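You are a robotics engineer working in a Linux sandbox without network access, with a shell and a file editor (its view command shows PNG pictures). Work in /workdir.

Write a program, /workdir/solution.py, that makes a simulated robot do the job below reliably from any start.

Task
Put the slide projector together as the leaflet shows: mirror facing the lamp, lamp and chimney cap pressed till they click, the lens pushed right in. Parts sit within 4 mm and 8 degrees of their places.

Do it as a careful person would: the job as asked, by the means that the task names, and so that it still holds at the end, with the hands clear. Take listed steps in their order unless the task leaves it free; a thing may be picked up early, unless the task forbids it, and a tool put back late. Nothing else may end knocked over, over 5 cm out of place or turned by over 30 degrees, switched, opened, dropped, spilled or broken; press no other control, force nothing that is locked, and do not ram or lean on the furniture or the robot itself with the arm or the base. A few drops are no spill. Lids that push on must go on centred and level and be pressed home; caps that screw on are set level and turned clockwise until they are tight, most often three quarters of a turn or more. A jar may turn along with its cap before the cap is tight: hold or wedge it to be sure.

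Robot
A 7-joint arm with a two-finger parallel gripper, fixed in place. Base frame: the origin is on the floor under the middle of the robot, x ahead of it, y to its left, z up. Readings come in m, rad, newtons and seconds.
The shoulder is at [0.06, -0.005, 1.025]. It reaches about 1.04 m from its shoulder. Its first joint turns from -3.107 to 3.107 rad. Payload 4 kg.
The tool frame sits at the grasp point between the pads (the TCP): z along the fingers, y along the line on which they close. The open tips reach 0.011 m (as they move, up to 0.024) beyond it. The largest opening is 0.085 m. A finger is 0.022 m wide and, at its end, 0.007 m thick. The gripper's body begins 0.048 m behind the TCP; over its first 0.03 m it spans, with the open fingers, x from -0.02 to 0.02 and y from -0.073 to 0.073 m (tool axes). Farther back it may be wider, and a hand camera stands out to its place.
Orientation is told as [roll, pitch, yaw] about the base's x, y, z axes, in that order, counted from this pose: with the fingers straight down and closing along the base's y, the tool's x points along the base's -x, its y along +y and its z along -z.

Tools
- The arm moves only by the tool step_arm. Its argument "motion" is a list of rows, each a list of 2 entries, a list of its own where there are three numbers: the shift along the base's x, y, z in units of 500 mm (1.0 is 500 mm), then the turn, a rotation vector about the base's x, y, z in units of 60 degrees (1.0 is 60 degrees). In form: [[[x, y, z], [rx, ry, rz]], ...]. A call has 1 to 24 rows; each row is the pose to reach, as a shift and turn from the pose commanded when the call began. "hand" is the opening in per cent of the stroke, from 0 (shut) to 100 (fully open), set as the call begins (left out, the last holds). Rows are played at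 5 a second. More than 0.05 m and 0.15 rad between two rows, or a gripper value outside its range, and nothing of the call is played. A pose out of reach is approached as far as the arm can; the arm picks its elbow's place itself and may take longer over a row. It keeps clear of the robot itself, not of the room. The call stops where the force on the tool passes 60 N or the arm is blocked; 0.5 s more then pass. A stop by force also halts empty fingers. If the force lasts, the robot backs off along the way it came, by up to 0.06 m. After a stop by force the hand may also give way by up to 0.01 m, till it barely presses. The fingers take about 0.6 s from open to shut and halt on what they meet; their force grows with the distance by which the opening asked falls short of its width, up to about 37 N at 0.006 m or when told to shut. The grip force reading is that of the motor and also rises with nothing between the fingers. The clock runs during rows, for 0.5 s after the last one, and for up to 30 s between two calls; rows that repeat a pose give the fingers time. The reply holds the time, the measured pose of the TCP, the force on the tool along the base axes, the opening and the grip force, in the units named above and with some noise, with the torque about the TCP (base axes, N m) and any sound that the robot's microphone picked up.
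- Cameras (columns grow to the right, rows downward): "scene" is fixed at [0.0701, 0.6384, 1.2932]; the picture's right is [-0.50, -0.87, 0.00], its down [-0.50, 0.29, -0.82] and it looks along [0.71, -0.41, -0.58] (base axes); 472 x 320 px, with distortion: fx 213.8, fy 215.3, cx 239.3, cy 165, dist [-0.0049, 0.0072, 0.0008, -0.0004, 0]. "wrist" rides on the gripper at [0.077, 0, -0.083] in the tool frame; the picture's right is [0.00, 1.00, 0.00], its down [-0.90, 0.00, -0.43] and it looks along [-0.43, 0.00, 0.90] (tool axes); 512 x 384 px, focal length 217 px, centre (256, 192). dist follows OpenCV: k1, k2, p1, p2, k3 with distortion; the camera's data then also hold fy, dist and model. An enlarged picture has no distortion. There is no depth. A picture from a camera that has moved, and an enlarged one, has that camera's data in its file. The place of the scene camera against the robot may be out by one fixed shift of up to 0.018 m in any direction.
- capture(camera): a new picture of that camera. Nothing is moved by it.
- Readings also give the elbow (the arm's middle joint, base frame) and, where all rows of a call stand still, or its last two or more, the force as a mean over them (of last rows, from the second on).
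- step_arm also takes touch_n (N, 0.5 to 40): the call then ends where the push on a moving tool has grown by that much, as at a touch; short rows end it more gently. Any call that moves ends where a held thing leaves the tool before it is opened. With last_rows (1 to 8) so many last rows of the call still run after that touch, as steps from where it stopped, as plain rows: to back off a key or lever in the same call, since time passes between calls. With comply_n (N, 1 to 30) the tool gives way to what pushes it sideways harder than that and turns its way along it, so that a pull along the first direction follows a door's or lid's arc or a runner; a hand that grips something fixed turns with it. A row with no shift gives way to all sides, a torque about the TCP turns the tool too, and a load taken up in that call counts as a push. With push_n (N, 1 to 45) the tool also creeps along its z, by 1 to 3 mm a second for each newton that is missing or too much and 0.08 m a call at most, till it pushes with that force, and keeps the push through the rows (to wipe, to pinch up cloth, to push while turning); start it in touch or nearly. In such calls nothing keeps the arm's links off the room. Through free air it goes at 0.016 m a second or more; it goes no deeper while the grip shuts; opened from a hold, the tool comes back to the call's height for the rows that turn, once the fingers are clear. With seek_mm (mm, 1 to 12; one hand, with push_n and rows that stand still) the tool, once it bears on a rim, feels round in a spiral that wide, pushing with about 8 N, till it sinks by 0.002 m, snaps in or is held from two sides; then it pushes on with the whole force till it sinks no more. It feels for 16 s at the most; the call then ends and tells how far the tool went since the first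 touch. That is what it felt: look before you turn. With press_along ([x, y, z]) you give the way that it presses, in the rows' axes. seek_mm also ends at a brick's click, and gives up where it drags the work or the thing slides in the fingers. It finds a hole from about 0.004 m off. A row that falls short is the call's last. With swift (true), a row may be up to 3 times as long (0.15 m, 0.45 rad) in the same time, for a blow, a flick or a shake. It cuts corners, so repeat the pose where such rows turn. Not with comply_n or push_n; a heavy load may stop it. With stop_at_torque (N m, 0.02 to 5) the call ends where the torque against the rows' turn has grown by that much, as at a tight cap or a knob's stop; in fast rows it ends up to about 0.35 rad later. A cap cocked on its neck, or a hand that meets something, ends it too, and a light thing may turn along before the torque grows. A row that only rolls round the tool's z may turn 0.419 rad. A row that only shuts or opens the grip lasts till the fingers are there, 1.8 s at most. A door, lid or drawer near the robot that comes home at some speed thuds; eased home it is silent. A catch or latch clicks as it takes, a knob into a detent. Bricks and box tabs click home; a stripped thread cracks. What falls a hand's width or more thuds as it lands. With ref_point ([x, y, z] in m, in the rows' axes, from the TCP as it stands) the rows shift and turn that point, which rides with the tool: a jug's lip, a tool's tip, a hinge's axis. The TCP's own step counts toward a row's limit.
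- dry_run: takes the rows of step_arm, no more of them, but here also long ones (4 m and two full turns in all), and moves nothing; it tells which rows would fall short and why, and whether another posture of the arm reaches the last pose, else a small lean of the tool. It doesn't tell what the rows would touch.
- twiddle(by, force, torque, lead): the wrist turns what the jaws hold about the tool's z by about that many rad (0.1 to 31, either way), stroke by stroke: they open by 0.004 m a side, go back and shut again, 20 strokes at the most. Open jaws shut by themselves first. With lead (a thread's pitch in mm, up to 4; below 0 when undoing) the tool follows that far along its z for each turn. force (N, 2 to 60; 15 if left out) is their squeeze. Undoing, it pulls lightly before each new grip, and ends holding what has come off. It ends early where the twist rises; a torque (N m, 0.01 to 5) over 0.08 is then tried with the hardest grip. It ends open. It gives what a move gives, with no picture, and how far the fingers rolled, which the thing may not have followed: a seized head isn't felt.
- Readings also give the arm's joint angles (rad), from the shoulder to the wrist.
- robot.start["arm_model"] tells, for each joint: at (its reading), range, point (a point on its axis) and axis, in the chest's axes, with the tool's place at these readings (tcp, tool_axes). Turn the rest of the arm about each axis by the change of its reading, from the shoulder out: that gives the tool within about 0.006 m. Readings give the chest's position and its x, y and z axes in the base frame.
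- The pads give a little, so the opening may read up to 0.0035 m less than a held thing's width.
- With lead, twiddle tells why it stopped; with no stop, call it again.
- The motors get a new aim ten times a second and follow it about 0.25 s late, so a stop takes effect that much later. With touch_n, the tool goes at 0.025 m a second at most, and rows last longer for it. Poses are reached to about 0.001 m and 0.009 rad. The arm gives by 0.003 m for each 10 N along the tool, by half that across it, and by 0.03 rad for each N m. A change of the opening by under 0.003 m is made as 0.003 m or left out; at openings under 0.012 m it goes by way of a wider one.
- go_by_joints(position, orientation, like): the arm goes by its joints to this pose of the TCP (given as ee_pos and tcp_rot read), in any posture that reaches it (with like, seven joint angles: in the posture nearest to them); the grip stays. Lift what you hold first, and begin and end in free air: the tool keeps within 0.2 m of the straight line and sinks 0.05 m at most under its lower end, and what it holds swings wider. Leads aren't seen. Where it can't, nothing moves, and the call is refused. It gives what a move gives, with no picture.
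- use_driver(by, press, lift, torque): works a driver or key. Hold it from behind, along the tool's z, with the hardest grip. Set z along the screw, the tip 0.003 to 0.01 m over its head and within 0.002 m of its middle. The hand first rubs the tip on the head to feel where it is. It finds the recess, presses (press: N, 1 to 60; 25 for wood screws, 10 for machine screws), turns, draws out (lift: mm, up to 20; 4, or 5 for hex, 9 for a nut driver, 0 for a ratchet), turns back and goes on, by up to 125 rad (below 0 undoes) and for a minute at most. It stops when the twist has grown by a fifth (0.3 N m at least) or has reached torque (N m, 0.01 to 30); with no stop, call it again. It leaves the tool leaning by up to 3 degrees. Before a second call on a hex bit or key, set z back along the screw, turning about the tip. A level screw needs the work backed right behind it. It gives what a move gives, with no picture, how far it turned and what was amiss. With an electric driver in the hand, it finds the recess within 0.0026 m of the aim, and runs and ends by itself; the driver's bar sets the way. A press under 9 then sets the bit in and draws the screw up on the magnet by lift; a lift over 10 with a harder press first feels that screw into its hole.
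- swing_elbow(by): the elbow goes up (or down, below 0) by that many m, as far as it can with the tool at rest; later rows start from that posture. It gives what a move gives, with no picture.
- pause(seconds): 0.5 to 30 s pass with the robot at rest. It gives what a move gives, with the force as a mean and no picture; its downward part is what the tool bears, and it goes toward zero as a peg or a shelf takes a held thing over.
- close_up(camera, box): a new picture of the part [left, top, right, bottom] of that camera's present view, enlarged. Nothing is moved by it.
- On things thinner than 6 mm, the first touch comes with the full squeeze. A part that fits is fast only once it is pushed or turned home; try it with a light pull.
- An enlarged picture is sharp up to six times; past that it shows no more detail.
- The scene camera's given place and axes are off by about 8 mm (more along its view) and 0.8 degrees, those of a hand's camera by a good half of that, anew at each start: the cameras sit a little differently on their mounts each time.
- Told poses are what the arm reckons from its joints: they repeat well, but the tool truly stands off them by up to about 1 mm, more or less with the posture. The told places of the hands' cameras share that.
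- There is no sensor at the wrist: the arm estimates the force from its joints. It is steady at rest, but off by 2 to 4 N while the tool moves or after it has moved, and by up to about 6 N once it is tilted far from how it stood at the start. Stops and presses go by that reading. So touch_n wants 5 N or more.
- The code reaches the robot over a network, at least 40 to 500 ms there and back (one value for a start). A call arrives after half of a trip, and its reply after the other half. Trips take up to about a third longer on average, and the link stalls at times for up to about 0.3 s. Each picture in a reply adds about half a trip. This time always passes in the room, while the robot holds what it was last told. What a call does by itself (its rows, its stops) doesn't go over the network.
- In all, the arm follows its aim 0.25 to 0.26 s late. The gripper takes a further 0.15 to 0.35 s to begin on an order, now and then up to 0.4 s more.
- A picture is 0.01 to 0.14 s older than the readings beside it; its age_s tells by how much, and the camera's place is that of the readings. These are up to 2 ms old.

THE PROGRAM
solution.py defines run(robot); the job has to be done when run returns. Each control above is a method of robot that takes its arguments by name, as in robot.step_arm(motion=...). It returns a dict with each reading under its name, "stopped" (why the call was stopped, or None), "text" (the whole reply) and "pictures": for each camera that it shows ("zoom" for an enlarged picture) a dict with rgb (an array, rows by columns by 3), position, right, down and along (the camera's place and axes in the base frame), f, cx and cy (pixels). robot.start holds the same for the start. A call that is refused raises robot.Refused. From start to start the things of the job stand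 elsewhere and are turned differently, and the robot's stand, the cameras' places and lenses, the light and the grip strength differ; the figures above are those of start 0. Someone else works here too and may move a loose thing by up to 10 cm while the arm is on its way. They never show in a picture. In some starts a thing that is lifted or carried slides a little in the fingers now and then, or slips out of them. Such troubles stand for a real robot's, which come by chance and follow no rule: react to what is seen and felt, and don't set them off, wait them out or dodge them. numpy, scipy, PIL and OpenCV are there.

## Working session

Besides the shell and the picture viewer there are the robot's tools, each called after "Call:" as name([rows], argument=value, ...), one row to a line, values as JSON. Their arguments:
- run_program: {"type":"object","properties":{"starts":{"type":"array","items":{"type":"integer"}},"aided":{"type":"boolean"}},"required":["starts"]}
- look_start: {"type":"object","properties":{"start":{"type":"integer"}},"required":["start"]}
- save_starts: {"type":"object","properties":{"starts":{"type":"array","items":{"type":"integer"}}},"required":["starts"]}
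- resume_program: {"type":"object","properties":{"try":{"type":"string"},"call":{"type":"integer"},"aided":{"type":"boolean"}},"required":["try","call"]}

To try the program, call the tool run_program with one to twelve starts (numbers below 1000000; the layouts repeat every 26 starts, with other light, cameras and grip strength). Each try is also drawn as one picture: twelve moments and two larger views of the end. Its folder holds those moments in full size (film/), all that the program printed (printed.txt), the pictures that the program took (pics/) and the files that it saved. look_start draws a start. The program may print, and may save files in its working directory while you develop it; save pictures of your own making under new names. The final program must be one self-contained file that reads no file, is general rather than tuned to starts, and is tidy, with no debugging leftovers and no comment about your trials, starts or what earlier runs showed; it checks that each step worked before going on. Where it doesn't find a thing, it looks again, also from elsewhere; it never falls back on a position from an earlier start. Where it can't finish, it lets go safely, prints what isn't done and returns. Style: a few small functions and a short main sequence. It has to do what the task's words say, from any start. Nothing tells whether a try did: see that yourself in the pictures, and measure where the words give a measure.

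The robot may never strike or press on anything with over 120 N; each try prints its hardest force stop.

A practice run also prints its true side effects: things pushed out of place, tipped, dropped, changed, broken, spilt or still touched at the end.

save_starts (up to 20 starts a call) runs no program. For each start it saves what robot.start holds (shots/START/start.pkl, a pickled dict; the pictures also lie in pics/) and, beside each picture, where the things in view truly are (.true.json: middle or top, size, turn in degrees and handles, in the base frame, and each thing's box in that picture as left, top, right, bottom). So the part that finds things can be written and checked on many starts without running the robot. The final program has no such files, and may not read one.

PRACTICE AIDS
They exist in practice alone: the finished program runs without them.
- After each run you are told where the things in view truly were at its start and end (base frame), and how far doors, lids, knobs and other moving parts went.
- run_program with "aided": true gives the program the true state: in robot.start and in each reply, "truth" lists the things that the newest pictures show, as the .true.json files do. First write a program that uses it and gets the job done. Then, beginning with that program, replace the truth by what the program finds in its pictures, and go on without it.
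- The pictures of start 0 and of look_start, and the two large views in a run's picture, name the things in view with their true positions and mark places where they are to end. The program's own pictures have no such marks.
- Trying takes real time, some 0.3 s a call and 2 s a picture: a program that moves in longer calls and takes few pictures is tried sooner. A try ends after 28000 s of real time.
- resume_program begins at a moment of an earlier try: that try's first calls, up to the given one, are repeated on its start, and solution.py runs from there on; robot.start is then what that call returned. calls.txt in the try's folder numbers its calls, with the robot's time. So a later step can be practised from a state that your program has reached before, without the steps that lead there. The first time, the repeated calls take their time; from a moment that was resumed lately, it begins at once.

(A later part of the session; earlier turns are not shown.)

```bash
cd /workdir; cat src/c_vision.py src/d_arm.py
```

```text
# ---------------------------------------------------------------- seeing

# The ranges of log(red / green), log(blue / green) and log(green), relative to the table top.
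COLOURS = {
    "table": ((-0.05, 0.08), (-0.25, 0.12), (-0.5, 0.5)),
    "slate": ((-0.24, -0.08), (0.12, 0.45), (-1.4, -0.25)),
    "black": ((-0.05, 0.2), (-0.1, 0.45), (-4, -0.9)),
    "white": ((-0.08, 0.08), (0.16, 0.4), (-0.45, 1)),
    "steel": ((-0.08, 0.08), (0.12, 0.4), (-0.8, 1)),
    "gold": ((0.05, 0.6), (-1.5, -0.25), (-1.4, 0.5)),
    "green": ((-1.5, -0.24), (-0.5, 0.1), (-1.5, 0.3)),
    "red": ((0.45, 3), (-0.4, 0.5), (-2.5, 0)),
    "wood": ((0.11, 0.35), (-0.3, 0.15), (-1, 0.2)),
}


def picture_pose(picture):
    axes = np.column_stack([picture[key] for key in ("right", "down", "along")])
    return pose(np.array(picture["position"]) * 1000, Rotation.from_matrix(axes).as_matrix())


def plainness(slope):
    """How surely a change of brightness per pixel is an edge, from 0 to 1."""
    return np.clip((slope - 0.012) / 0.04, 0, 1)


class Camera:
    """The wrist camera: its told and its true place on the tool, and how it shows the table."""

    def __init__(self, pictures, tool):
        self.told = self.mount = inv(tool) @ picture_pose(pictures[-1])
        rgb = np.vstack([picture["rgb"].reshape(-1, 3) for picture in pictures]) + 8.0
        self.table_rgb = np.median(rgb[(rgb[:, 2] < 0.78 * rgb[:, 1]) & (rgb[:, 1] > 60)], 0)


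class View:
    """One picture of the wrist camera."""

    def __init__(self, camera, picture):
        self.camera, self.tool = camera, picture_pose(picture) @ inv(camera.told)
        self.focus, self.centre = picture["f"], np.array([picture["cx"], picture["cy"]])
        self.image = cv2.GaussianBlur(np.float32((picture["rgb"] + 8.0) / camera.table_rgb), (0, 0), 0.7)
        self.size = np.array(self.image.shape[1::-1])
        self.clear = np.pad(np.ones(self.size[::-1] - 8, np.uint8), 4)
        self.colours, self.grain = self.colour_map(), self.edge_map()

    def colour_map(self):
        """For each of COLOURS, how well each pixel fits it."""
        red, green, blue = np.log(self.image).transpose(2, 0, 1)
        seen = np.dstack([red - green, blue - green, green])
        outside = [(seen - seen.clip(*np.transpose(r))) / (0.03, 0.05, 0.15) for r in COLOURS.values()]
        fits = np.exp(-np.sum(np.square(outside), -1), dtype=np.float32)
        fits[1:] *= 1 - fits[0]
        return fits

    def edge_map(self):
        """For each pixel, a vector as long as its edge is plain, at twice the angle of its normal."""
        down, right = np.gradient(np.sqrt(self.image), axis=(0, 1))
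        doubled = np.sum((right + 1j * down) ** 2, -1)
        doubled *= plainness(abs(doubled) ** 0.5) / (abs(doubled) + 1e-9)
        return np.dstack([doubled.real, doubled.imag])

    def without(self, bodies):
        """The same view with these bodies, each a shape and its pose, blanked out."""
        view, blank = copy(self), np.zeros_like(self.clear)
        for corners in (apply(T, solid.corners) for shape, T in bodies for solid in shape.solids):
            cv2.fillConvexPoly(blank, cv2.convexHull(np.int32(self.project(corners).clip(-5000, 5000))), 1)
        view.clear = self.clear & (1 - cv2.dilate(blank, np.ones((5, 5), np.uint8)))
        return view

    @property
    def pose(self):
        return self.tool @ self.camera.mount

    def project(self, points):
        local = apply(inv(self.pose), points)
        return self.centre + self.focus * local[..., :2] / np.maximum(local[..., 2:], 5)

    def pixels(self, points):
        """The rows and columns at which the points lie."""
        spots = self.project(points).clip(0, self.size - 1).astype(int)
        return spots[..., 1], spots[..., 0]

    def scale(self, points):
        """Pixels per mm at about the points' distance."""
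        return self.focus / max(apply(inv(self.pose), points)[:, 2].mean(), 50)


def likeness(views, colour, points):
    """How much the points have this colour, in the views that show them."""
    clear = np.array([view.clear[view.pixels(points)] for view in views])
    alike = np.array([view.colours[list(COLOURS).index(colour)][view.pixels(points)] for view in views])
    return np.sum(clear * alike, 0) / (clear.sum(0) + 0.01)


@lru_cache(maxsize=None)
def probes(shape):
    """Points on the shape's skin and points just outside its edges, as edge rows with a colour."""
    skin, halo = [], []
    for solid in (solid for solid in shape.solids if solid.colour):
        colour, middle = list(COLOURS).index(solid.colour), solid.corners.mean(0)
        size = np.ptp(solid.corners, axis=0)
        count = int(np.sqrt(size @ np.roll(size, 1)))
        rays = RANDOM.dirichlet(np.full(len(solid.corners), 2 / len(solid.corners)), count) @ solid.corners - middle
        rate = rays @ solid.planes[:, :3].T / -(solid.planes @ np.append(middle, 1))
        normals = solid.planes[rate.argmax(1), :3]
        skin.append(edge_rows(middle + rays / rate.max(1)[:, None], normals, normals, normals, colour))
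        edges = solid.edges[RANDOM.choice(len(solid.edges), count * (1 + 3 * (len(solid.corners) > 8)))]
        outside = edges[:, :3] + 7 * unit(edges[:, 6:9] + edges[:, 9:12])
        halo.append(np.column_stack([outside, edges[:, 3:12], np.zeros(len(edges))]))
    skin, halo, hull = np.vstack(skin), np.vstack(halo), ConvexHull(shape.corners).equations
    outside = (halo[:, :3] @ hull[:, :3].T + hull[:, 3]).max(1) > 4
    return skin[shape.distance(skin[:, :3] + skin[:, 6:9]) > 0], halo[outside]


def resemblance(views, shape, poses, every=1):
    """For each pose, how well the pictures show the shape's colours there and the table round it."""
    skin, halo = (rows[::every] for rows in probes(shape))
    rows, is_skin = np.vstack([skin, halo]), np.arange(len(skin) + len(halo)) < len(skin)
    points = apply_all(poses, rows[:, :3])
    seen, alike = np.zeros((2, len(poses), len(rows)))
    for view in views:
        eye = np.einsum("nij,ni->nj", poses[:, :3, :3], view.pose[:3, 3] - poses[:, :3, 3])
        a, b = (unit(eye - shape.middle) @ rows[:, k:k + 3].T for k in (6, 9))
        pixels = view.pixels(points)
        weight = np.where(is_skin, a.clip(0), a * b < 0) * view.clear[pixels]
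        seen += weight
        alike += weight * view.colours[(rows[:, 12].astype(int), *pixels)]
    inner, outer = (alike[:, k].sum(1) / (seen[:, k].sum(1) + 0.04 * k.sum()) for k in (is_skin, ~is_skin))
    return inner * (0.1 + 0.9 * outer)


def visible_edges(view, shape, T, others):
    """The shape's edge points in sight, in the base frame, and their normals in the picture."""
    edges, eye = shape.edges, view.pose[:3, 3]
    sight = unit(apply(inv(T), eye) - edges[:, :3])
    a, b = np.sum(sight * edges[:, 6:9], 1), np.sum(sight * edges[:, 9:12], 1)
    edges = edges[np.where(edges[:, 12] == CONTOUR, a * b < 0, np.maximum(a, b) > 0.15)]
    edges = edges[view.clear[view.pixels(apply(T, edges[:, :3]))] > 0]
    for body, B in [(shape, T), *others]:
        edges = edges[~body.hides(apply(inv(B), eye), apply(inv(B) @ T, edges[:, :3]))]
    points = apply(T, edges[:, :3])
    along = view.project(apply(T, edges[:, :3] + 0.1 * edges[:, 3:6])) - view.project(points)
    return points, unit(along)[:, ::-1] * (1, -1)


def alignment(views, shape, poses, others, blur):
    """For each of these neighbouring poses, how well the shape's edges lie on the pictures'."""
    score = np.zeros(len(poses))
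    for view in views:
        points, across = visible_edges(view, shape, poses[0], others)
        if len(points):
            every = len(points) * len(views) // 400 + 1
            grain = cv2.GaussianBlur(view.grain, (0, 0), blur * view.scale(points))
            pixels = view.pixels(apply_all(poses @ inv(poses[0]), points[::every]))
            a, b = across[::every].T
            score += every * np.einsum("npk,kp->n", grain[pixels], [a * a - b * b, 2 * a * b])
    return score


def nearest_edges(view, spots, across, reach):
    """How many pixels across from each spot the picture has an edge, and how plain it is."""
    steps = np.arange(-np.ceil(reach) - 1.5, np.ceil(reach) + 2, 0.5)
    columns, rows = (spots[:, None] + steps[:, None] * across[:, None] - 0.5).transpose(2, 0, 1)
    values = np.sqrt([map_coordinates(view.image[..., k], [rows, columns], order=1, mode="nearest") for k in range(3)])
    slope = norm(values[..., 2:] - values[..., :-2], axis=0)
    before, here, after, steps = slope[:, :-2], slope[:, 1:-1], slope[:, 2:], steps[2:-2]
    merit = ((here >= after) & (here > before)) * np.sqrt(here) * np.exp(-(steps / reach) ** 2)
    best = np.arange(len(spots)), merit.argmax(1)
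    between = 0.25 * (before - after)[best] / np.minimum((before - 2 * here + after)[best], -1e-9)
    return steps[best[1]] + between.clip(-0.25, 0.25), (merit[best] > 0) * plainness(here[best])


def evidence(view, shape, T, reach, others=()):
    """Compares the shape's edges at T with the picture's, up to reach mm away.

    Gives the normal equations (6 x 7) for a nudge of T, and each edge point's agreement.
    """
    points, across = visible_edges(view, shape, T, others)
    if len(points) < 4:
        return np.zeros((6, 7)), np.zeros(0)
    local, scale = apply(inv(view.pose), points), view.scale(points)
    reach = max(reach, 1.5 / scale)
    miss, plain = nearest_edges(view, view.project(points), across, reach * scale)
    slope = np.column_stack([across, -np.sum(across * local[:, :2], 1) / local[:, 2]])
    slope = slope * view.focus / scale / local[:, 2:] @ view.pose[:3, :3].T
    rows = np.column_stack([slope, np.cross(points - T[:3, 3], slope), miss / scale])
    agreement = plain / (1 + (miss / scale / (0.5 * reach)) ** 2) ** 2
    return rows[:, :6].T * agreement @ rows / reach ** 2, agreement


def snap(views, shape, T, expected, freedom, others):
    """Moves the shape from T onto the nearest edges; gives its pose and the edges' agreement."""
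    stiffness = inv(freedom @ freedom.T)
    for reach in (1.6, 1.2, 1, 0.8, 0.8):
        equations, agreement = zip(*[evidence(view, shape, T, reach, others) for view in views])
        total = sum(equations) + np.column_stack([stiffness, stiffness @ change(T, expected)])
        T = nudge(T, np.linalg.solve(total[:, :6], total[:, 6]))
    agreement = np.concatenate(agreement)
    return T, agreement.sum() / (len(agreement) + 5)


def best_few(poses, scores, shape, count, apart):
    """The best poses, no two of which put the shape within so many mm of each other."""
    corners = apply_all(poses, list(product(*zip(shape.low, shape.high))))
    left = np.argsort(-scores)
    while len(left) and count:
        yield poses[left[0]]
        left, count = left[norm(corners[left] - corners[left[0]], axis=-1).max(1) > apart], count - 1


def fit(views, shape, expected, freedom, others=(), tries=4):
    """The pose near the expected one at which the shape's edges agree best, and how well."""
    poses, found = scatter(expected, freedom, 1500), []
    for T in best_few(poses, alignment(views, shape, poses, others, 1.2), shape, tries, 4):
        near = scatter(T, 0.3 * freedom, 300)
        T = near[alignment(views, shape, near, others, 0.6).argmax()]
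        found.append(snap(views, shape, T, expected, freedom, others))
    return max(found, key=lambda pair: pair[1] - 0.01 * norm(inv(freedom) @ change(expected, pair[0])))


def search(views, shape, guesses, freedom, others=()):
    """The best pose near any of the guesses, first by colour, then by edges, and its merit."""
    parts = np.array_split(guesses, len(guesses) // 4000 + 1)
    guesses = guesses[np.argsort(-np.concatenate([resemblance(views, shape, part, 7) for part in parts]))[:1500]]
    found = []
    for T in best_few(guesses, resemblance(views, shape, guesses), shape, 8, 25):
        for size in (1, 0.6):
            near = scatter(T, freedom * size, 100)
            T = near[resemblance(views, shape, near).argmax()]
        T, agreement = fit(views, shape, T, freedom, others, 1)
        found.append((T, agreement * resemblance(views, shape, T[None])[0] ** 0.5))
    return max(found, key=lambda pair: pair[1], default=(None, 0))


def find_pads(view):
    """Sets the camera's place on the tool from a picture of the open pads."""
    T, agreement = fit([view], pad_marks(), view.tool, spread(5, 0.2), tries=12)
    if agreement < 0.5:
        raise Trouble("the camera does not show the pads")
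    view.camera.mount = inv(T) @ view.pose


def calibrate(pad_view, views, T):
    """Refines the camera's place on the tool together with the base's pose T, which it gives."""
    camera, pads = pad_view.camera, pad_marks()
    sizes = np.r_[5, 5, 5, np.array([0.02, 0.02, 3]) * DEG, 5, 5, 5, np.full(3, 0.5 * DEG)]
    for doubt in (5, 2, 1, 0.3):
        total = np.column_stack([np.diag(sizes ** -2), np.zeros(12)])
        for view, shape, at in [(pad_view, pads, pad_view.tool), *[(view, BASE, T) for view in views]]:
            seen, _ = fit([view], shape, at, spread(doubt if shape is BASE else 0.5, doubt / 5))
            weight = evidence(view, shape, seen, 0.8)[0][:, :6]
            by_camera = spread(1, 1 / DEG, view.tool, at[:3, 3] - view.pose[:3, 3])
            effect = np.hstack([np.eye(6) * (shape is BASE), -by_camera])
            total += effect.T @ weight @ np.column_stack([effect, change(at, seen)])
        step = np.linalg.solve(total[:, :12], total[:, 12])
        T, camera.mount = nudge(T, step[:6]), nudge(camera.mount, step[6:])
    return T


# ---------------------------------------------------------------- moving the arm

SHOULDER, UPPER_ARM, FOREARM, HAND = np.array([60, 0, 1025.0]), 420.8, 314.3, 309.5


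def joints(T):
    """The elbow's and the three wrist angles for these tool poses, with the elbow up."""
    wrist = T[..., :3, 3] - HAND * T[..., :3, 2] - SHOULDER
    bend = (norm(wrist, axis=-1) ** 2 - UPPER_ARM ** 2 - FOREARM ** 2) / (2 * UPPER_ARM * FOREARM)
    elbow = np.arccos(np.clip(bend, -1, 1))
    drop = np.arctan2(UPPER_ARM * np.sin(elbow), FOREARM + UPPER_ARM * np.cos(elbow))[..., None]
    side = unit(np.cross(Z, wrist))
    fore = np.cos(drop) * unit(wrist) + np.sin(drop) * np.cross(side, unit(wrist))
    M = np.stack([np.cross(side, fore), side, fore], -2) @ T[..., :3, :3]
    return (elbow, np.arctan2(M[..., 1, 2], M[..., 0, 2]), np.arccos(np.clip(M[..., 2, 2], -1, 1)),
            np.arctan2(M[..., 2, 1], M[..., 2, 0]))


def slack(T):
    """How far (rad) the arm stays from the limits of its reach; below 0 it is out of reach."""
    elbow, roll, pitch, spin = joints(T)
    return np.min([elbow - 0.3, 2.4 - elbow, 2.4 - abs(roll), pitch - 0.3, 1.95 - pitch, 3 - abs(spin)], 0)


def azimuth(point):
    """The direction from the shoulder to the point, in degrees."""
    return np.arctan2(point[1] - SHOULDER[1], point[0] - SHOULDER[0]) / DEG


def lean_and_yaw(T):
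    """The tool's lean from straight down (a rotation vector), and its yaw before leaning."""
    axis = np.cross(-Z, T[:3, 2])
    lean = unit(axis) * np.arctan2(norm(axis), -T[2, 2])
    upright = pose(turn=-lean) @ T @ DOWN
    return lean, np.arctan2(upright[1, 0], upright[0, 0])


def glide(A, B, stride):
    """The poses that lead from A to B, turning the way round that the last joint allows."""
    (lean_a, yaw_a), (lean_b, yaw_b) = lean_and_yaw(A), lean_and_yaw(B)
    shift = B[:3, 3] - A[:3, 3]

    def poses(turn):
        count = max(norm(shift), 280 * (norm(lean_b - lean_a) + abs(turn))) / stride
        return np.array([pose(A[:3, 3] + t * shift, lean_a + t * (lean_b - lean_a))
                         @ pose(turn=(yaw_a + t * turn) * Z) @ DOWN
                         for t in np.linspace(0, 1, int(count) + 2)])

    turn = (yaw_b - yaw_a + np.pi) % (2 * np.pi) - np.pi
    spins = joints(poses(turn))[3]
    return poses(turn + spins[-1] - np.unwrap(spins)[-1])[1:]


def path(poses, stride):
    return np.concatenate([glide(A, B, stride) for A, B in zip(poses, poses[1:])])


class Arm:
    """The robot, in mm and pose matrices."""

    def __init__(self, robot):
        self.robot, self.clicks = robot, 0
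        self.note(robot.start)

    def note(self, reply, aim=None):
        """Notes a reply. The aim is kept where the tool stands on it as nearly as it can."""
        self.reply, self.width = reply, reply["grip_width"] * 1000
        self.clicks += "snap" in str(reply.get("heard"))
        turn = Rotation.from_euler("xyz", reply["tcp_rot"]).as_matrix()
        self.pose = pose(np.array(reply["ee_pos"]) * 1000, turn) @ DOWN
        limit = np.repeat([0.6, 0.005], 3)
        self.aim = self.pose if aim is None else nudge(self.pose, np.clip(change(self.pose, aim), -limit, limit))

    def play(self, poses, **options):
        """Plays one call's rows; tells whether it ran to its end."""
        rows = [change(self.aim, T) for T in poses]
        motion = [[list(row[:3] / 500), list(row[3:] / (60 * DEG))] for row in rows]
        self.note(self.robot.step_arm(motion=motion, **options), poses[-1])
        if "out of reach" in self.reply["text"]:
            raise Trouble("a pose was out of reach")
        return not self.reply["stopped"]

    def reach(self, *goals, stride=40, **options):
        """Goes through the goals in straight lines; tells whether it got there unstopped."""
        rows = [*path([self.aim, *goals], stride), goals[-1]]
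        return all(self.play(part, **options) for part in np.array_split(rows, (len(rows) + 19) // 20))

    def move(self, *goals, **options):
        if not self.reach(*goals, **options):
            raise Trouble(f"the arm stopped: {self.reply['stopped']}")

    def grip(self, opening):
        self.play([self.aim] * 2, hand=float(np.clip(opening / FULL_OPENING * 100, 0, 100)))

    def push(self, direction, force, rows=8, **options):
        self.play([self.aim] * rows, push_n=force, press_along=list(direction), **options)

    def swing_to(self, T):
        """Goes to a pose high over the table by the joints, into the posture with the elbow up."""
        elbow, roll, pitch, spin = map(float, joints(T))
        like = [azimuth(T[:3, 3] - HAND * T[:3, 2]) * DEG, 0.3, 0, elbow, roll, pitch, spin]
        orientation = Rotation.from_matrix((T @ DOWN)[:3, :3]).as_euler("xyz")
        self.note(self.robot.go_by_joints(position=list(T[:3, 3] / 1000), orientation=list(orientation), like=like))

    def raise_elbow(self):
        """Brings the elbow back up if it has sunk to one side."""
        side = unit(np.cross(Z, self.pose[:3, 3] - HAND * self.pose[:3, 2] - SHOULDER))
        if abs(side @ (np.array(self.reply["elbow"]) * 1000 - SHOULDER)) > 70:
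            self.note(self.robot.swing_elbow(by=0.2), self.aim)
```

```bash
cd /workdir; cat src/e_kit.py src/f_scene.py
```

```text
# ---------------------------------------------------------------- what goes where

# A part goes into its seat along its own -z, by so much depth.
Seat = namedtuple("Seat", "holder place depth")
# The fingers close to this width round a point of the part, their tips so far past it.
Grip = namedtuple("Grip", "point width bite yaws")

ROUND, ACROSS, FACES = tuple(range(0, 360, 15)), (0, 180), (90, 270)
UPRIGHT, LYING = [np.eye(4)], [turned(Y, 90)]
ANY_SIDE = [turned(Y, angle) for angle in (0, 90, 180, 270)] + [turned(X, 90), turned(X, -90)]


@dataclass(eq=False)
class Thing:
    """A thing in the room. Its place is kept in the frame of its holder, if it has been found."""
    name: str
    shape: Shape = None
    home: Seat = None
    packing: Seat = None
    grips: tuple = ()
    crown: tuple = None  # where it is pressed
    force: float = 0  # the hardest push that it gets
    twins: tuple = (0,)  # the turns about its z that leave it as it was
    clicks: bool = False
    clicked: bool = False
    holder: object = None
    place: np.ndarray = None

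    @property
    def pose(self):
        return self.holder.pose @ self.place if self.holder else self.place

    @property
    def body(self):
        return self.shape, self.pose

    @property
    def carriers(self):
        """The thing itself, its holder, and so on down to the table or the arm."""
        return [self] + (self.holder.carriers if isinstance(self.holder, Thing) else [self.holder])

    @property
    def misfit(self):
        """How far the part is from its home: across its seat and out of it (mm), and in degrees."""
        offset = inv(self.home.holder.pose @ self.home.place) @ self.pose
        shift = apply(offset, self.shape.middle) - self.shape.middle
        turns = [norm(change(turned(Z, twin), offset)[3:]) for twin in self.twins]
        angle = np.arccos(min(offset[2, 2], 1)) if self.twins == ROUND else min(turns)
        return norm(shift[:2]), shift[2], angle / DEG

    def settle(self, T, holder=None):
        self.holder = holder or self.holder
        self.place = inv(self.holder.pose) @ T


def kit():
    """The things that stay where they are, and the parts in the leaflet's order."""
    base, leaflet = Thing("base", BASE), Thing("leaflet", LEAFLET)
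    slides, optics = Thing("slide block", SLIDE_BLOCK), Thing("optics block", OPTICS_BLOCK)

    def optic(name, shape, x, packed_x, twins=(0, 180)):
        return Thing(name, shape, Seat(base, pose((x, 0, 8)), 16), Seat(optics, pose((packed_x, 0, 4)), 16),
                     (Grip((0, 0, 63), 49.3, 8, ACROSS), Grip((0, 0, 63), 7.7, 8, FACES)), (0, 0, 70.3), 30, twins)

    def slide(name, y, packed_x):
        return Thing(name, SLIDE, Seat(carrier, pose((0, y, 21)), 37), Seat(slides, pose((packed_x, 0, 4)), 16),
                     (Grip((0, 0, 46), 3, 5, FACES), Grip((0, 0, 46), 49.6, 3, ACROSS)), (0, 0, 49.5), 12, (0, 180))

    lamp = Thing("lamp", LAMP, Seat(base, pose((-66, 0, 8.5)), 15), None,
                 (Grip((0, 0, 48), 25, 7, ROUND),), (0, 0, 71), 45, ROUND, clicks=True)
    hood = Thing("hood", HOOD, Seat(base, pose((-36.5, 0, 24)), 6), None,
                 (Grip((-29.6, 0, 80), 40, 6, FACES), Grip((-29.6, 0, 80), 40, 6, ROUND)), (8, 0, 69.3), 20)
    cap = Thing("chimney cap", CAP, Seat(hood, pose((-29.6, 0, 82.5)), 8), None,
                (Grip((0, 0, 13), 48, 8, ROUND),), (0, 0, 23), 45, ROUND, clicks=True)
    carrier = Thing("slide carrier", CARRIER, Seat(base, pose((66, -31, 8)), 16), Seat(slides, pose((-75, -11, 4)), 16),
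                    (Grip((0, -8, 52), 12, 6, FACES),), (0, 31, 28.6), 30)
    lens = Thing("lens", LENS, Seat(base, pose((86, 0, 53.5)) @ turned(Y, 90), 39),
                 Seat(slides, pose((37, 0, 40.5)) @ turned(Y, 90), 10),
                 (Grip((0, 0, 52), 39.5, 9, ROUND),), (0, 0, 57.3), 10, ROUND)
    parts = [lamp, optic("mirror", MIRROR, -100, -34, (0,)), optic("rear condenser", CONDENSER, -30, -72),
             optic("front condenser", CONDENSER, 26, 4), optic("heat filter", FILTER, -2, 42), hood, cap,
             carrier, slide("first slide", 31, -29.7), slide("second slide", -31, 8.3), lens]
    return [base, leaflet, slides, optics], parts


# ---------------------------------------------------------------- knowing where things are

GRID = np.stack(np.meshgrid(np.arange(200, 1300, 7.0), np.arange(-900, 900, 7.0), TABLE, indexing="ij"), -1)[:, :, 0]


def resting(shape, turn):
    """The shape's pose when it lies turned like this on the floor, its middle over the origin."""
    middle, lowest = apply(turn, shape.middle), apply(turn, shape.corners)[:, 2].min(initial=0)
    return pose((-middle[0], -middle[1], -lowest)) @ turn


def in_sight(views, shape, T):
    """Whether most of the shape would show in one of the views."""
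    return max(view.clear[view.pixels(apply(T, shape.cloud))].mean() for view in views) > 0.7


class Scene:
    """Everything on the table, as last seen."""

    def __init__(self):
        self.fixtures, self.parts = kit()
        self.base, self.leaflet = self.fixtures[:2]
        self.table = SimpleNamespace(pose=np.eye(4))
        self.top = None
        for part in self.parts:
            if part.packing:
                part.holder, part.place = part.packing[:2]

    @property
    def things(self):
        return self.fixtures + self.parts

    def standing(self, *but):
        """The bodies that stand on the table or in each other, but for these and what they hold."""
        return [thing.body for thing in self.things
                if thing.carriers[-1] is self.table and not any(other in thing.carriers[:-1] for other in but)]

    def group(self, thing):
        """The thing's shape together with all that it holds."""
        def within(rider):
            return np.eye(4) if rider is thing else within(rider.holder) @ rider.place

        riders = [rider for rider in self.things if thing in rider.carriers[:-1]]
        return joined([(rider.shape, within(rider)) for rider in riders]) if riders[1:] else thing.shape

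    def map_table(self, views):
        """Notes which points of GRID lie on the table."""
        bare = cv2.erode(np.uint8(likeness(views, "table", GRID) > 0.6), np.ones((3, 3), np.uint8))
        outlines = cv2.findContours(bare, cv2.RETR_EXTERNAL, cv2.CHAIN_APPROX_SIMPLE)[0]
        if not outlines:
            raise Trouble("the table is not in sight")
        self.top = cv2.fillConvexPoly(0 * bare, cv2.convexHull(max(outlines, key=cv2.contourArea)), 1)

    def anywhere(self, views, shape, turns):
        """Poses of the shape, turned in these ways, wherever the table is not seen to be bare."""
        every = 1 + int(norm(shape.high - shape.low) // 150)
        spots, guesses = GRID[::every, ::every][self.top[::every, ::every] > 0], []
        for rest in (resting(shape, turn) for turn in turns):
            middles = spots + apply(rest, shape.middle)
            bare = np.min([likeness(views, "table", middles + 12 * side) for side in (0, X, Y)], 0)
            shifts = np.zeros((np.sum(bare < 0.5), 4, 4))
            shifts[:, :3, 3] = spots[bare < 0.5]
            guesses += [turned(Z, yaw) @ rest + shifts for yaw in ROUND]
        return np.concatenate(guesses)

    def find(self, views, thing, turns=()):
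        """Searches the views for a thing on the table, turned in these ways or else where it was."""
        views = [view.without(self.standing(thing)) for view in views]
        guesses = self.anywhere(views, thing.shape, turns) if turns else thing.pose[None]
        T, merit = search(views, self.group(thing), guesses, spread((4, 4, 0.1), (0.05, 0.05, 4)))
        if merit > 0.15:
            thing.settle(T, self.table)
        return merit > 0.15

    def update(self, views):
        """Finds again whatever has moved or is missing; gives the things that were not found."""
        for thing in self.things:
            if thing.holder is self.table and in_sight(views, *thing.body) and not self.find(views, thing):
                thing.holder = None
        for turns in UPRIGHT, ANY_SIDE:
            for thing in sorted(self.things, key=lambda thing: -norm(thing.shape.high - thing.shape.low)):
                if not thing.holder and (thing.home or turns is UPRIGHT):
                    self.find(views, thing, LYING if thing.shape is LAMP and turns is UPRIGHT else turns)
        return [thing for thing in self.things if not thing.holder]

    def track(self, view, thing):
        """Corrects the place of a thing, and of what it stands in, from a close view."""
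        root = thing.carriers[-2]
        others = [other.body for other in self.things if other.carriers[-1] and root not in other.carriers[:-1]]
        T, agreement = fit([view], self.group(root), root.pose, spread((2.5, 2.5, 0.02), (0.02, 0.02, 1.5)), others)
        if agreement < 0.35:
            raise Trouble(f"the {root.name} is not where it was")
        root.settle(T)
        if thing is not root:
            self.refine(view, thing, spread((0.4, 0.4, 0.1), (0.5, 0.5, 0.5)))

    def refine(self, view, thing, freedom):
        """Corrects the place of a part in its holder."""
        others = [other.body for other in self.things if other is not thing and other.carriers[-1]]
        T, agreement = fit([view], thing.shape, thing.pose, freedom, others)
        if agreement < 0.25:
            raise Trouble(f"the {thing.name} is not where it should be")
        thing.settle(T)
```

```bash
cd /workdir; cat src/g_plan.py src/h_steps.py; cat dbg.py lib.py pt.py
```

```text
# ---------------------------------------------------------------- planning grips and ways

# A way to hold a part: the tool's pose in the part's frame, and the width between the pads.
Hold = namedtuple("Hold", "tool width cost")


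def raised(T, height):
    return pose(height * Z) @ T


def clearance(bodies, obstacles):
    """The least distance from the bodies to the obstacles and the table, as far as it matters."""
    gaps = [apply(A, shape.corners)[:, 2].min() - TABLE for shape, A in bodies]
    for (shape, A), (other, B) in product(bodies, obstacles):
        points = apply(inv(B) @ A, shape.cloud)
        near = np.all((points > other.low - 40) & (points < other.high + 40), 1)
        if near.any():
            gap = min(other.distance(points[near]).min(), shape.distance(apply(inv(A) @ B, other.cloud)).min())
            gaps.append(gap - 12 * (other is LEAFLET))
    return min(gaps)


@lru_cache(maxsize=None)
def holds(grips):
    """Every way to use these grips: turned, tilted, less deep, or with a corner of the pads."""
    found = []
    for rank, (point, width, bite, yaws) in enumerate(grips):
        less, least = min(bite, 3.5), min(bite, 2)
        bites = (0, bite, 0), (0, less, 0.2), (11 - least, least, 0.6), (least - 11, least, 0.6)
        for yaw, tilt, (offset, depth, cost) in product(yaws, range(-135, 136, 15), bites):
            tool = pose(point) @ turned(Z, yaw) @ DOWN @ turned(Y, tilt) @ pose((offset, 0, depth - tip_depth(width)))
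            found.append(Hold(tool, width, cost + 0.15 * rank))
    return found


def strain(tools):
    """How awkward these tool poses are: leaning, the camera low, the arm near its limits."""
    room = np.minimum(slack(tools), slack(raised(tools, 45)))
    slope, lean = abs(tools[..., 2, 1]), np.arccos(np.clip(-tools[..., 2, 2], -1, 1))
    cost = lean ** 2 + 2 * slope ** 2 + np.maximum(-tools[..., 2, 0], 0) + 2 * np.maximum(0.4 - room, 0)
    return np.where((room > 0.05) & (slope < 0.6) & (lean < 1.5), cost, np.inf)


def approach(tool):
    """The way, as nearly up as can be, by which the open fingers leave what is between them."""
    return unit(Z - tool[:3, 1] * tool[2, 1])


def opening(tool, width, obstacles):
    """The widest opening with which the hand can come to this pose and leave it, or None."""
    if clearance([(hand(round(width)), tool)], []) > 0.8:
        for wide in (width + 14, width + 8, width + 4):
            shape = hand(int(np.ceil(wide)))
            if all(clearance([(shape, pose(gap * approach(tool)) @ tool)], obstacles) > 1.4 for gap in (0, 20, 45)):
                return wide
    return None


def way_out(shape, T, hold, out, obstacles):
    """How far a held part has to go from T in this direction to be in the clear, or None."""
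    for gap in range(25, 130, 6):
        at = pose(gap * out) @ T
        if clearance([(shape, at), (hand(round(hold.width)), at @ hold.tool)], obstacles) > 14:
            return gap if slack(at @ hold.tool) > 0.03 else None
    return None


def choose(shape, options, start, goals, out, obstacles, whim=0):
    """The easiest of the holds that takes a part from its start to one of the goals, and that goal.

    The start is None if the part is held already. The first goal is preferred. Whim adds
    chance to the choice, so that a step that failed is tried in another way.
    """
    def fits(hold, T, out):
        return (opening(T @ hold.tool, hold.width, obstacles + [(shape, T)])
                and way_out(shape, T, hold, out, obstacles))

    tools, liftable = np.array([hold.tool for hold in options]), {}
    costs = strain(np.array(goals) @ tools[:, None]) + 0.25 * (np.arange(len(goals)) > 0)
    costs += np.array([hold.cost + RANDOM.uniform(0, whim) for hold in options])[:, None]
    if start is not None:
        costs += strain(start @ tools)[:, None]
    for i, j in zip(*np.unravel_index(np.argsort(costs, None)[:np.isfinite(costs).sum()], costs.shape)):
        if i not in liftable:
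            liftable[i] = start is None or fits(options[i], start, Z)
        if liftable[i] and fits(options[i], goals[j], out):
            return options[i], goals[j]
    return None, None


def carried(load, T):
    return [(shape, T @ place) for shape, place in load]


def above(T, load, obstacles, extra=0):
    """A pose over T, or else nearer and more upright, from which the load passes over everything."""
    top = max(apply(B, shape.corners)[:, 2].max() for shape, B in obstacles if shape is not LEAFLET)
    lean, yaw = lean_and_yaw(T)
    inward = (SHOULDER + 480 * turned(Z, azimuth(T[:3, 3]))[:3, 0] - T[:3, 3]) * (1, 1, 0)
    for pull, ease in sorted(product((0, 0.1, 0.2, 0.4, 0.7, 1), (0, 0.2, 0.5, 1)), key=sum):
        over = pose(T[:3, 3] + pull * inward, (1 - ease) * lean) @ pose(turn=yaw * Z) @ DOWN
        lowest = min(apply(A, shape.corners)[:, 2].min() for shape, A in carried(load, over))
        over = raised(over, max(top + 20 + extra - lowest, 0))
        if slack(over) > 0.05 and clearance(carried(load, over), obstacles) > 15:
            return over
    raise Trouble("there is no room over the work")


def route(start, goal, load, obstacles):
    """The poses by which the load gets from start to goal without touching anything."""
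    def ways():
        if norm((goal - start)[:2, 3]) < 90:
            yield []
        for extra in (0, 30, 70, 130):
            first, last = (above(T, load, obstacles, extra) for T in (start, goal))
            yield [first, last]
            yield [first, *[inside(T) for T in (first, last)], last]

    def inside(T):
        place = SHOULDER + 450 * turned(Z, azimuth(T[:3, 3]))[:3, 0]
        return pose((*place[:2], T[2, 3] + 20), lean_and_yaw(T)[1] * Z) @ DOWN

    margin = min(10, *[clearance(carried(load, T), obstacles) - 1 for T in (start, goal)])
    for vias in ways():
        poses = path([start, *vias, goal], 15)
        if slack(poses).min() > min(0, slack(start) - 0.02) and all(
                clearance(carried(load, T), obstacles) > margin for T in poses):
            return [*vias, goal]
    raise Trouble("there is no clear way")


# ---------------------------------------------------------------- doing the work

NEAR_BOX, PAD_BOX = [96, 84, 416, 324], [128, 192, 384, 384]
LOOKOUTS = [(520, -270, 1230, 20), (640, -180, 1250, 32), (640, 180, 1250, 32), (520, 270, 1230, 20)]


class Builder:
    """Looks at the table and handles the parts."""

    def __init__(self, robot):
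        self.robot, self.arm, self.scene = robot, Arm(robot), Scene()
        self.camera, self.whim = None, 0

    @property
    def held(self):
        return next((part for part in self.scene.parts if part.holder is self.arm), None)

    @property
    def load(self):
        """The bodies that move with the tool, in its frame."""
        held = [(self.held.shape, self.held.place)] if self.held else []
        return [(hand(round(self.arm.width)), np.eye(4))] + held

    def picture(self, box=None):
        if box:
            return self.robot.close_up(camera="wrist", box=box)["pictures"]["zoom"]
        return self.robot.capture(camera="wrist")["pictures"]["wrist"]

    def view(self, picture):
        view = View(self.camera, picture)
        return view.without([(gripper(round(self.arm.width)), view.tool)])

    def look(self):
        return self.view(self.picture(NEAR_BOX))

    def travel(self, goal):
        self.arm.move(*route(self.arm.aim, goal, self.load, self.scene.standing()))

    def hover(self, T):
        """Goes high over a pose."""
        self.travel(above(T, self.load, self.scene.standing()))
        self.arm.raise_elbow()

    def survey(self):
        """Looks over the whole table from above; gives the views."""
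        self.arm.grip(FULL_OPENING)
        self.arm.move(raised(self.arm.aim, max(1060 - self.arm.aim[2, 3], 0)))
        pictures = []
        for *place, lean in LOOKOUTS:
            tool = pose(place) @ turned(Z, azimuth(place)) @ turned(Y, -lean) @ turned(Z, 180) @ DOWN @ pose((-77, 0, 83))
            if not pictures:
                self.arm.swing_to(tool)
            self.arm.move(tool)
            pictures.append(self.picture())
        self.camera = self.camera or Camera(pictures, self.arm.pose)
        views = [self.view(picture) for picture in pictures]
        return views

    def vantage(self, point, yaw):
        """A pose from which the camera shows what is round the point."""
        for lean in (10, 20, 30, 40):
            T = pose(point) @ turned(Z, azimuth(point)) @ turned(Y, -lean) @ turned(Z, yaw) @ DOWN @ pose(-140 * Z)
            if slack(T) > 0.1 and clearance(carried(self.load, T), self.scene.standing()) > 20:
                return T
        return above(T, self.load, self.scene.standing())

    def get_bearings(self):
        """Finds the camera's true place on the hand, and everything on the table."""
        scene, views = self.scene, self.survey()
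        pad_view = View(self.camera, self.picture(PAD_BOX))
        find_pads(pad_view)
        scene.map_table(views)
        scene.find(views, scene.leaflet, UPRIGHT)
        if not scene.find(views, scene.base, UPRIGHT):
            raise Trouble("the base is not in sight")
        close = []
        for yaw in (100, 180, 260):
            self.travel(self.vantage(apply(scene.base.pose, DECK * Z), yaw))
            close.append(self.look())
        scene.base.settle(calibrate(pad_view, views + close, scene.base.pose))
        for view in close:
            scene.track(view, scene.base)
        scene.update(views)

    def plan(self, part, seat):
        """A hold and a place in the seat, in its holder's frame, that suit the part."""
        twins = part.twins if seat is part.home else (0,)
        goals = [seat.holder.pose @ seat.place @ turned(Z, twin) for twin in twins]
        if part is self.held:
            options, start = [Hold(inv(part.place), self.arm.width, 0)], None
        else:
            options, start = holds(part.grips), part.pose
        hold, goal = choose(part.shape, options, start, goals, way_in(part, seat), self.scene.standing(part), self.whim)
        return hold and (hold, inv(seat.holder.pose) @ goal)

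    def pick(self, part, hold):
        """Takes the part with this hold and lifts it clear."""
        arm, scene = self.arm, self.scene
        wide = opening(part.pose @ hold.tool, hold.width, scene.standing())
        arm.grip(wide)
        self.hover(part.pose @ hold.tool)
        scene.track(self.look(), part)
        up = approach(part.pose @ hold.tool)
        self.travel(pose(30 * up) @ part.pose @ hold.tool)
        scene.track(self.look(), part)
        arm.move(pose(22 * up) @ part.pose @ hold.tool, part.pose @ hold.tool, touch_n=10)
        arm.grip(0)
        if abs(arm.width - hold.width) > 1.5 + 0.08 * hold.width:
            raise Trouble(f"the fingers did not get the {part.name}")
        part.holder, part.place = arm, inv(hold.tool)
        gap = way_out(part.shape, part.pose, hold, Z, scene.standing()) or 45
        arm.move(raised(arm.aim, gap), stride=8)
        self.check_hold(self.look())

    def check_hold(self, view):
        """Sees how the part sits between the fingers."""
        lever = self.held.pose[:3, 3] - self.arm.pose[:3, 3]
        self.scene.refine(view, self.held, spread((1.5, 0.3, 2), (0.5, 2.5, 1), self.arm.pose, lever))

    def put(self, part, seat, place):
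        """Carries the held part to its place in a seat, pushes it in and lets go."""
        arm, scene = self.arm, self.scene

        def tool(gap):
            return pose(gap * way_in(part, seat)) @ seat.holder.pose @ place @ inv(part.place)

        def line_up():
            view = self.look()
            if seat.holder is not scene.table:
                scene.track(view, seat.holder)
            self.check_hold(view)

        hold = Hold(inv(part.place), arm.width, 0)
        gap = way_out(part.shape, seat.holder.pose @ place, hold, way_in(part, seat), scene.standing())
        self.hover(tool(gap))
        line_up()
        self.travel(tool(gap))
        arm.move(tool(seat.depth + 5), touch_n=8)
        line_up()
        arm.move(tool(seat.depth + 4), touch_n=8)
        self.insert(part, seat, seat.holder.pose @ place)
        part.settle(part.pose, seat.holder)
        arm.grip(opening(arm.pose, arm.width, scene.standing(part)) or arm.width + 4)
        arm.move(pose(45 * approach(arm.pose)) @ arm.aim, stride=12)

    def insert(self, part, seat, goal):
        """Pushes the held part into the seat, feeling for the way in if it lands on the rim."""
        arm, out = self.arm, way_in(part, seat)

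        def gap():
            return (part.pose - goal)[:3, 3] @ out

        def advance(force):
            arm.reach(pose(-(gap() + 2) * out) @ arm.aim, touch_n=force)

        clicks = arm.clicks
        advance(7)
        if seat.depth and gap() > max(seat.depth - 4, 3):
            arm.push(-out, 10, rows=2, seek_mm=5)
        if seat.depth and gap() > max(seat.depth - 4, 3):
            arm.move(pose(15 * out) @ arm.aim)
            raise Trouble(f"the {part.name} does not go in")
        if out[2] < 0.5:
            advance(part.force)
        elif seat.depth:
            for force in (10, 20, 30):
                if force <= part.force and arm.clicks == clicks and (part.clicks or gap() > 0.3):
                    arm.push(-out, force)
        part.clicked = arm.clicks > clicks

    def press(self, part):
        """Presses a part home with the shut fingertips."""
        arm, scene = self.arm, self.scene
        crown = Grip(tuple(part.crown + 3 * Z), 0, 0, ROUND)
        hold, _ = choose(part.shape, holds((crown,)), None, [part.pose], Z, scene.standing(part), self.whim)
        if not hold:
            raise Trouble(f"the top of the {part.name} is out of reach")
        arm.grip(0)
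        self.travel(raised(part.pose @ hold.tool, 20))
        scene.track(self.look(), part.holder)
        arm.move(raised(part.pose @ hold.tool, 8))
        arm.reach(raised(arm.aim, -35), touch_n=6)
        clicks, home = arm.clicks, apply(part.holder.pose @ part.home.place, part.crown)[2]
        for force in np.linspace(10, part.force, 4):
            arm.push(-Z, force)
            proud = apply(arm.pose, gripper(0).corners)[:, 2].min() - home
            if arm.clicks > clicks or (proud < 1 and not part.clicks):
                break
        part.clicked |= arm.clicks > clicks
        part.settle(raised(part.pose, proud - part.misfit[1]))
        arm.move(raised(arm.aim, 40), stride=12)

    def install(self, part):
        """Brings one part home."""
        if part.holder is not part.home.holder:
            plan = self.plan(part, part.home)
            if not plan:
                raise Trouble(f"there is no way to hold the {part.name}")
            if part is not self.held:
                self.pick(part, plan[0])
            self.put(part, part.home, plan[1])
        view = self.look()
        self.scene.track(view, part.holder)
        self.scene.refine(view, part, spread((0.5, 0.5, 2), 1, part.pose))
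        if part.misfit[1] > 1.5 or (part.clicks and not part.clicked):
            if part.shape is not LENS:
                self.press(part)


def way_in(part, seat):
    """The direction from which a part comes into a seat."""
    return (seat.holder.pose @ seat.place)[:3, 2] if seat is part.home else Z


def run(robot):
    builder = Builder(robot)
    builder.get_bearings()
    for part in builder.scene.parts:
        builder.install(part)


# ======== debug harness
import builtins, pickle, time, traceback, os
_log=open('log.txt','w'); _t0=time.time()
np.set_printoptions(precision=1,suppress=True,linewidth=200)
def log(*a): builtins.print(*a,file=_log,flush=True)
D=SimpleNamespace(truth=[],n=0,shots=[],b=None,view=None,calls=0)
TN={'base':'projector base','leaflet':'projector leaflet','hood':'lamp hood','lamp':'projector lamp','mirror':'lamp mirror','lens':'projection lens','rear condenser':'condenser lens','front condenser':'condenser lens','first slide':'mountain slide','second slide':'mountain slide'}
def terr(th):
    c=[t for t in D.truth if t['name']==TN.get(th.name,th.name)]
    if not c or not th.carriers[-1]: return ''
    m=apply(th.pose,th.shape.middle); t=min(c,key=lambda t:norm(np.array(t['centre'])*1e3-m))
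    yw=np.degrees(np.arctan2(th.pose[1,0],th.pose[0,0]))
    return f"err {m-np.array(t['centre'])*1e3} yaw {(yw-t['yaw']+180)%360-180:.1f} tilt {np.degrees(np.arccos(min(1,th.pose[2,2]))):.1f}/{t['tilt']}"
class Spy:
    def __init__(s,r): s._r=r; s.start=r.start; s.Refused=r.Refused
    def __getattr__(s,name):
        def call(**k):
            r=getattr(s._r,name)(**k); D.calls+=1
            if r.get('pictures'):
                D.truth=r.get('truth') or []; p=list(r['pictures'].values())[0]
                D.shots.append(dict(call=D.calls,pic=p,truth=D.truth,width=D.b.arm.width,tool=D.b.arm.pose))
                log(f'  #{D.calls} pic', *[l for l in r['text'].split('\n') if 'heard' in l])
            else:
                skip=('time_s','ee_pos','tcp_rot','contact_force','torque','grip_width','grasp_force','joint angles','elbow','chest position','chest axes','mean force')
                extra=[l for l in r['text'].split('\n') if l.split(':')[0] not in skip and not l.startswith('joints allow')]
                o={a:(np.round(b,1) if not isinstance(b,str) else b) for a,b in k.items() if a not in('motion','position','orientation','like','press_along')}
                log(f"  #{D.calls} {r['time_s']}s {name if name!='step_arm' else len(k['motion'])}",*[f'{a}={b}' for a,b in o.items()],np.array(r['ee_pos'])*1e3,np.degrees(r['tcp_rot']).round(),'F',np.array(r['contact_force']),'w',round(r['grip_width']*1e3,1),'J',np.array(r['joint angles']),*extra)
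            return r
        return call
def wrap(cls,name,after=None,before=None):
    f=getattr(cls,name)
    def g(self,*a,**k):
        if before: before(self,*a)
        t=time.process_time(); r=f(self,*a,**k)
        if after: after(self,r,time.process_time()-t,*a)
        return r
    setattr(cls,name,g)
_fit,_search=fit,search
def fit(views,shape,T,freedom,others=(),tries=4):
    r=_fit(views,shape,T,freedom,others,tries); D.fit=(r[1],change(T,r[0])*[1,1,1,57.3,57.3,57.3])
    if len(views)==1 and D.shots: D.shots[-1].setdefault('fits',[]).append((getattr(D,'what',''),T,r[0],r[1]))
    if getattr(D,'verbose',0): log(f'      fit {r[1]:.2f}',D.fit[1])
    return r
def search(*a,**k):
    r=_search(*a,**k); D.merit=r[1]; return r
def _state():
    if D.shots: D.shots[-1]['things']={t.name:(t.pose,getattr(t.holder,'name','arm' if t.holder is D.b.arm else 'table')) for t in D.b.scene.things if t.carriers[-1]}; D.shots[-1]['mount']=D.b.camera.mount
def _vb(self,view,th,*a): D.verbose=1; D.what=th.name; _state()
def _va(self,r,t,view,th,*a): D.verbose=0; log(f'    seen {th.name}',terr(th),f'{t:.1f}s'); _state()
wrap(Scene,'track',_va,_vb); wrap(Scene,'refine',_va,_vb)
wrap(Scene,'find',lambda s,r,t,v,th,*a: log(f'    find {th.name} {len(a[0]) if a else 0} {r} {D.merit:.2f}',apply(th.pose,th.shape.middle) if r else '',f'{t:.1f}s'))
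wrap(Builder,'get_bearings',lambda s,r,t: log('   mount',change(s.camera.told,s.camera.mount)*[1,1,1,573,573,573],s.scene.base.pose[:3,3]))
wrap(Builder,'plan',lambda s,r,t,part,seat: log(f'   plan {part.name}',r and (r[0].width,r[0].cost,r[0].tool[:3,2].round(2)),f'{t:.1f}s'))
wrap(Builder,'install',lambda s,r,t,part: log(f'  INSTALLED {part.name}',np.array(part.misfit),part.clicked),lambda s,part: log(f'== {part.name}  ({time.time()-_t0:.0f}s real)'))
for _n in ('pick','put','insert','press','survey','recover','pinch','park'):
    if hasattr(Builder,_n): wrap(Builder,_n,(lambda n: lambda s,r,t,*a: log(f'   /{n}',np.array(a[0].misfit) if a and n in('insert','press','pinch') else ''))(_n),(lambda n: lambda s,*a: log(f'   {n}'))(_n))
_init=Builder.__init__
def _i(self,robot): D.b=self; _init(self,robot)
Builder.__init__=_i
_ti=Trouble.__init__
def _tinit(self,*a): log('  !! TROUBLE',*a); _ti(self,*a)
Trouble.__init__=_tinit
_run=run
def run(robot):
    try: _run(Spy(robot))
    except Exception: log(traceback.format_exc()); builtins.print('CRASH',traceback.format_exc()[-300:])
    finally:
        log(f'end {time.time()-_t0:.0f}s real, cpu {time.process_time():.0f}')
        pickle.dump(dict(shots=D.shots,camera=D.b.camera and vars(D.b.camera)),open('shots.pkl','wb'))
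import os,time,sys,glob,pickle,json
os.environ['OMP_NUM_THREADS']=os.environ['OPENBLAS_NUM_THREADS']='1'
exec(compile(''.join(open(f).read() for f in sorted(glob.glob('/workdir/src/[a-h]_*.py'))),'/workdir/solution.py','exec'))
np.set_printoptions(precision=2,suppress=True,linewidth=180)
def rec(run):
    d=pickle.load(open(glob.glob(f'/workdir/runs/{run}*/shots.pkl')[0],'rb')); cam=Camera.__new__(Camera); vars(cam).update(d['camera']); return d['shots'],cam
def vw(cam,s):
    v=View(cam,s['pic']); return v.without([(gripper(round(s['width'])),v.tool)])
def draw(view,items,sc=1,col=(255,0,255),im=None):
    if im is None:
        im=np.uint8(np.clip(view.image*view.camera.table_rgb-8,0,255))[...,::-1].copy(); im=cv2.resize(im,None,fx=sc,fy=sc,interpolation=cv2.INTER_CUBIC)
    for k,(sh,T) in enumerate(items):
        P,_=visible_edges(view,sh,T,items[:k]+items[k+1:])
        for u,v in view.project(P)*sc-0.5: cv2.circle(im,(int(u*16),int(v*16)),8,col,-1,cv2.LINE_AA,4)
    return im
# offline planning test over the 26 layouts
from lib import *
def layout(s):
    T={}
    for k in (s,s+26):
        for c in ['scene','wrist']:
            f=f'shots/{k}/pics/000_{c}.true.json'
            if os.path.exists(f):
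                for t in json.load(open(f))['things']: T[t['name']]=t
    sc=Scene(); P={t.name:t for t in sc.things}
    def on(n): t=T[n]; return pose((t['centre'][0]*1e3,t['centre'][1]*1e3,TABLE))@turned(Z,t['yaw'])
    P['base'].settle(on('projector base'),sc.table); P['hood'].settle(on('lamp hood'),sc.table); P['chimney cap'].settle(on('chimney cap'),sc.table)
    P['lamp'].settle(on('projector lamp')@turned(Z,LF)@resting(LAMP,LYING[0]),sc.table)
    P['optics block'].settle(on('lamp mirror')@pose(34*X),sc.table); P['slide block'].settle(on('projection lens')@pose(-66*X),sc.table)
    far=max(T['projector base']['centre'][0]*1e3+220,T['chimney cap']['centre'][0]*1e3+80)
    P['leaflet'].settle(on('projector leaflet')@turned(Z,90)@pose(-97*X) if 'projector leaflet' in T else pose((far,T['projector base']['centre'][1]*1e3,TABLE)),sc.table)
    sc.top=np.uint8((GRID[...,0]>430)&(GRID[...,0]<1100)&(abs(GRID[...,1])<600))
    return sc
class FakeArm:
    def __init__(s): s.pose=s.aim=pose((500,0,1000))@turned(Z,180)@DOWN; s.width=85
LF=90
if __name__=='__main__':
  for s in [int(a) for a in sys.argv[1:]] or range(26):
    b=Builder.__new__(Builder); b.scene=sc=layout(s); b.arm=arm=FakeArm(); b.whim=0; o=f'{s:2d}'; t0=time.time()
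    def go(T): route(arm.aim,T,b.load,sc.standing()); arm.pose=arm.aim=T
    for part in sc.parts:
        p=b.plan(part,part.home); tag=''
        if p:
            h,pl=p; A=part.pose@h.tool; G=part.home.holder.pose@pl; out=way_in(part,part.home)
            tag='%d/%d'%(np.degrees(np.arccos(min(1,-A[2,2]))),np.degrees(np.arccos(min(1,-(G@h.tool)[2,2]))))+('' if h.cost==0 else f'c{h.cost:.2f}')+('t' if part.twins!=ROUND and not np.allclose(pl,part.home.place) else '')
            try:
                arm.width=opening(A,h.width,sc.standing()); go(above(A,b.load,sc.standing())); go(pose(30*approach(A))@A)
                arm.width=h.width; arm.pose=A; part.holder,part.place=arm,inv(h.tool)
                arm.pose=arm.aim=raised(A,way_out(part.shape,part.pose,h,Z,sc.standing()))
                H=pose(out*way_out(part.shape,G,h,out,sc.standing()))@G@h.tool
                go(above(H,b.load,sc.standing())); go(H); arm.pose=arm.aim=raised(G@h.tool,45)
            except Trouble as e: tag+='!'+str(e)[9:16]
        else: tag='NONE'; pl=part.home.place
        part.holder,part.place=part.home.holder,pl; o+=f' {tag:11s}'
    print(o,round(time.time()-t0),flush=True)
```

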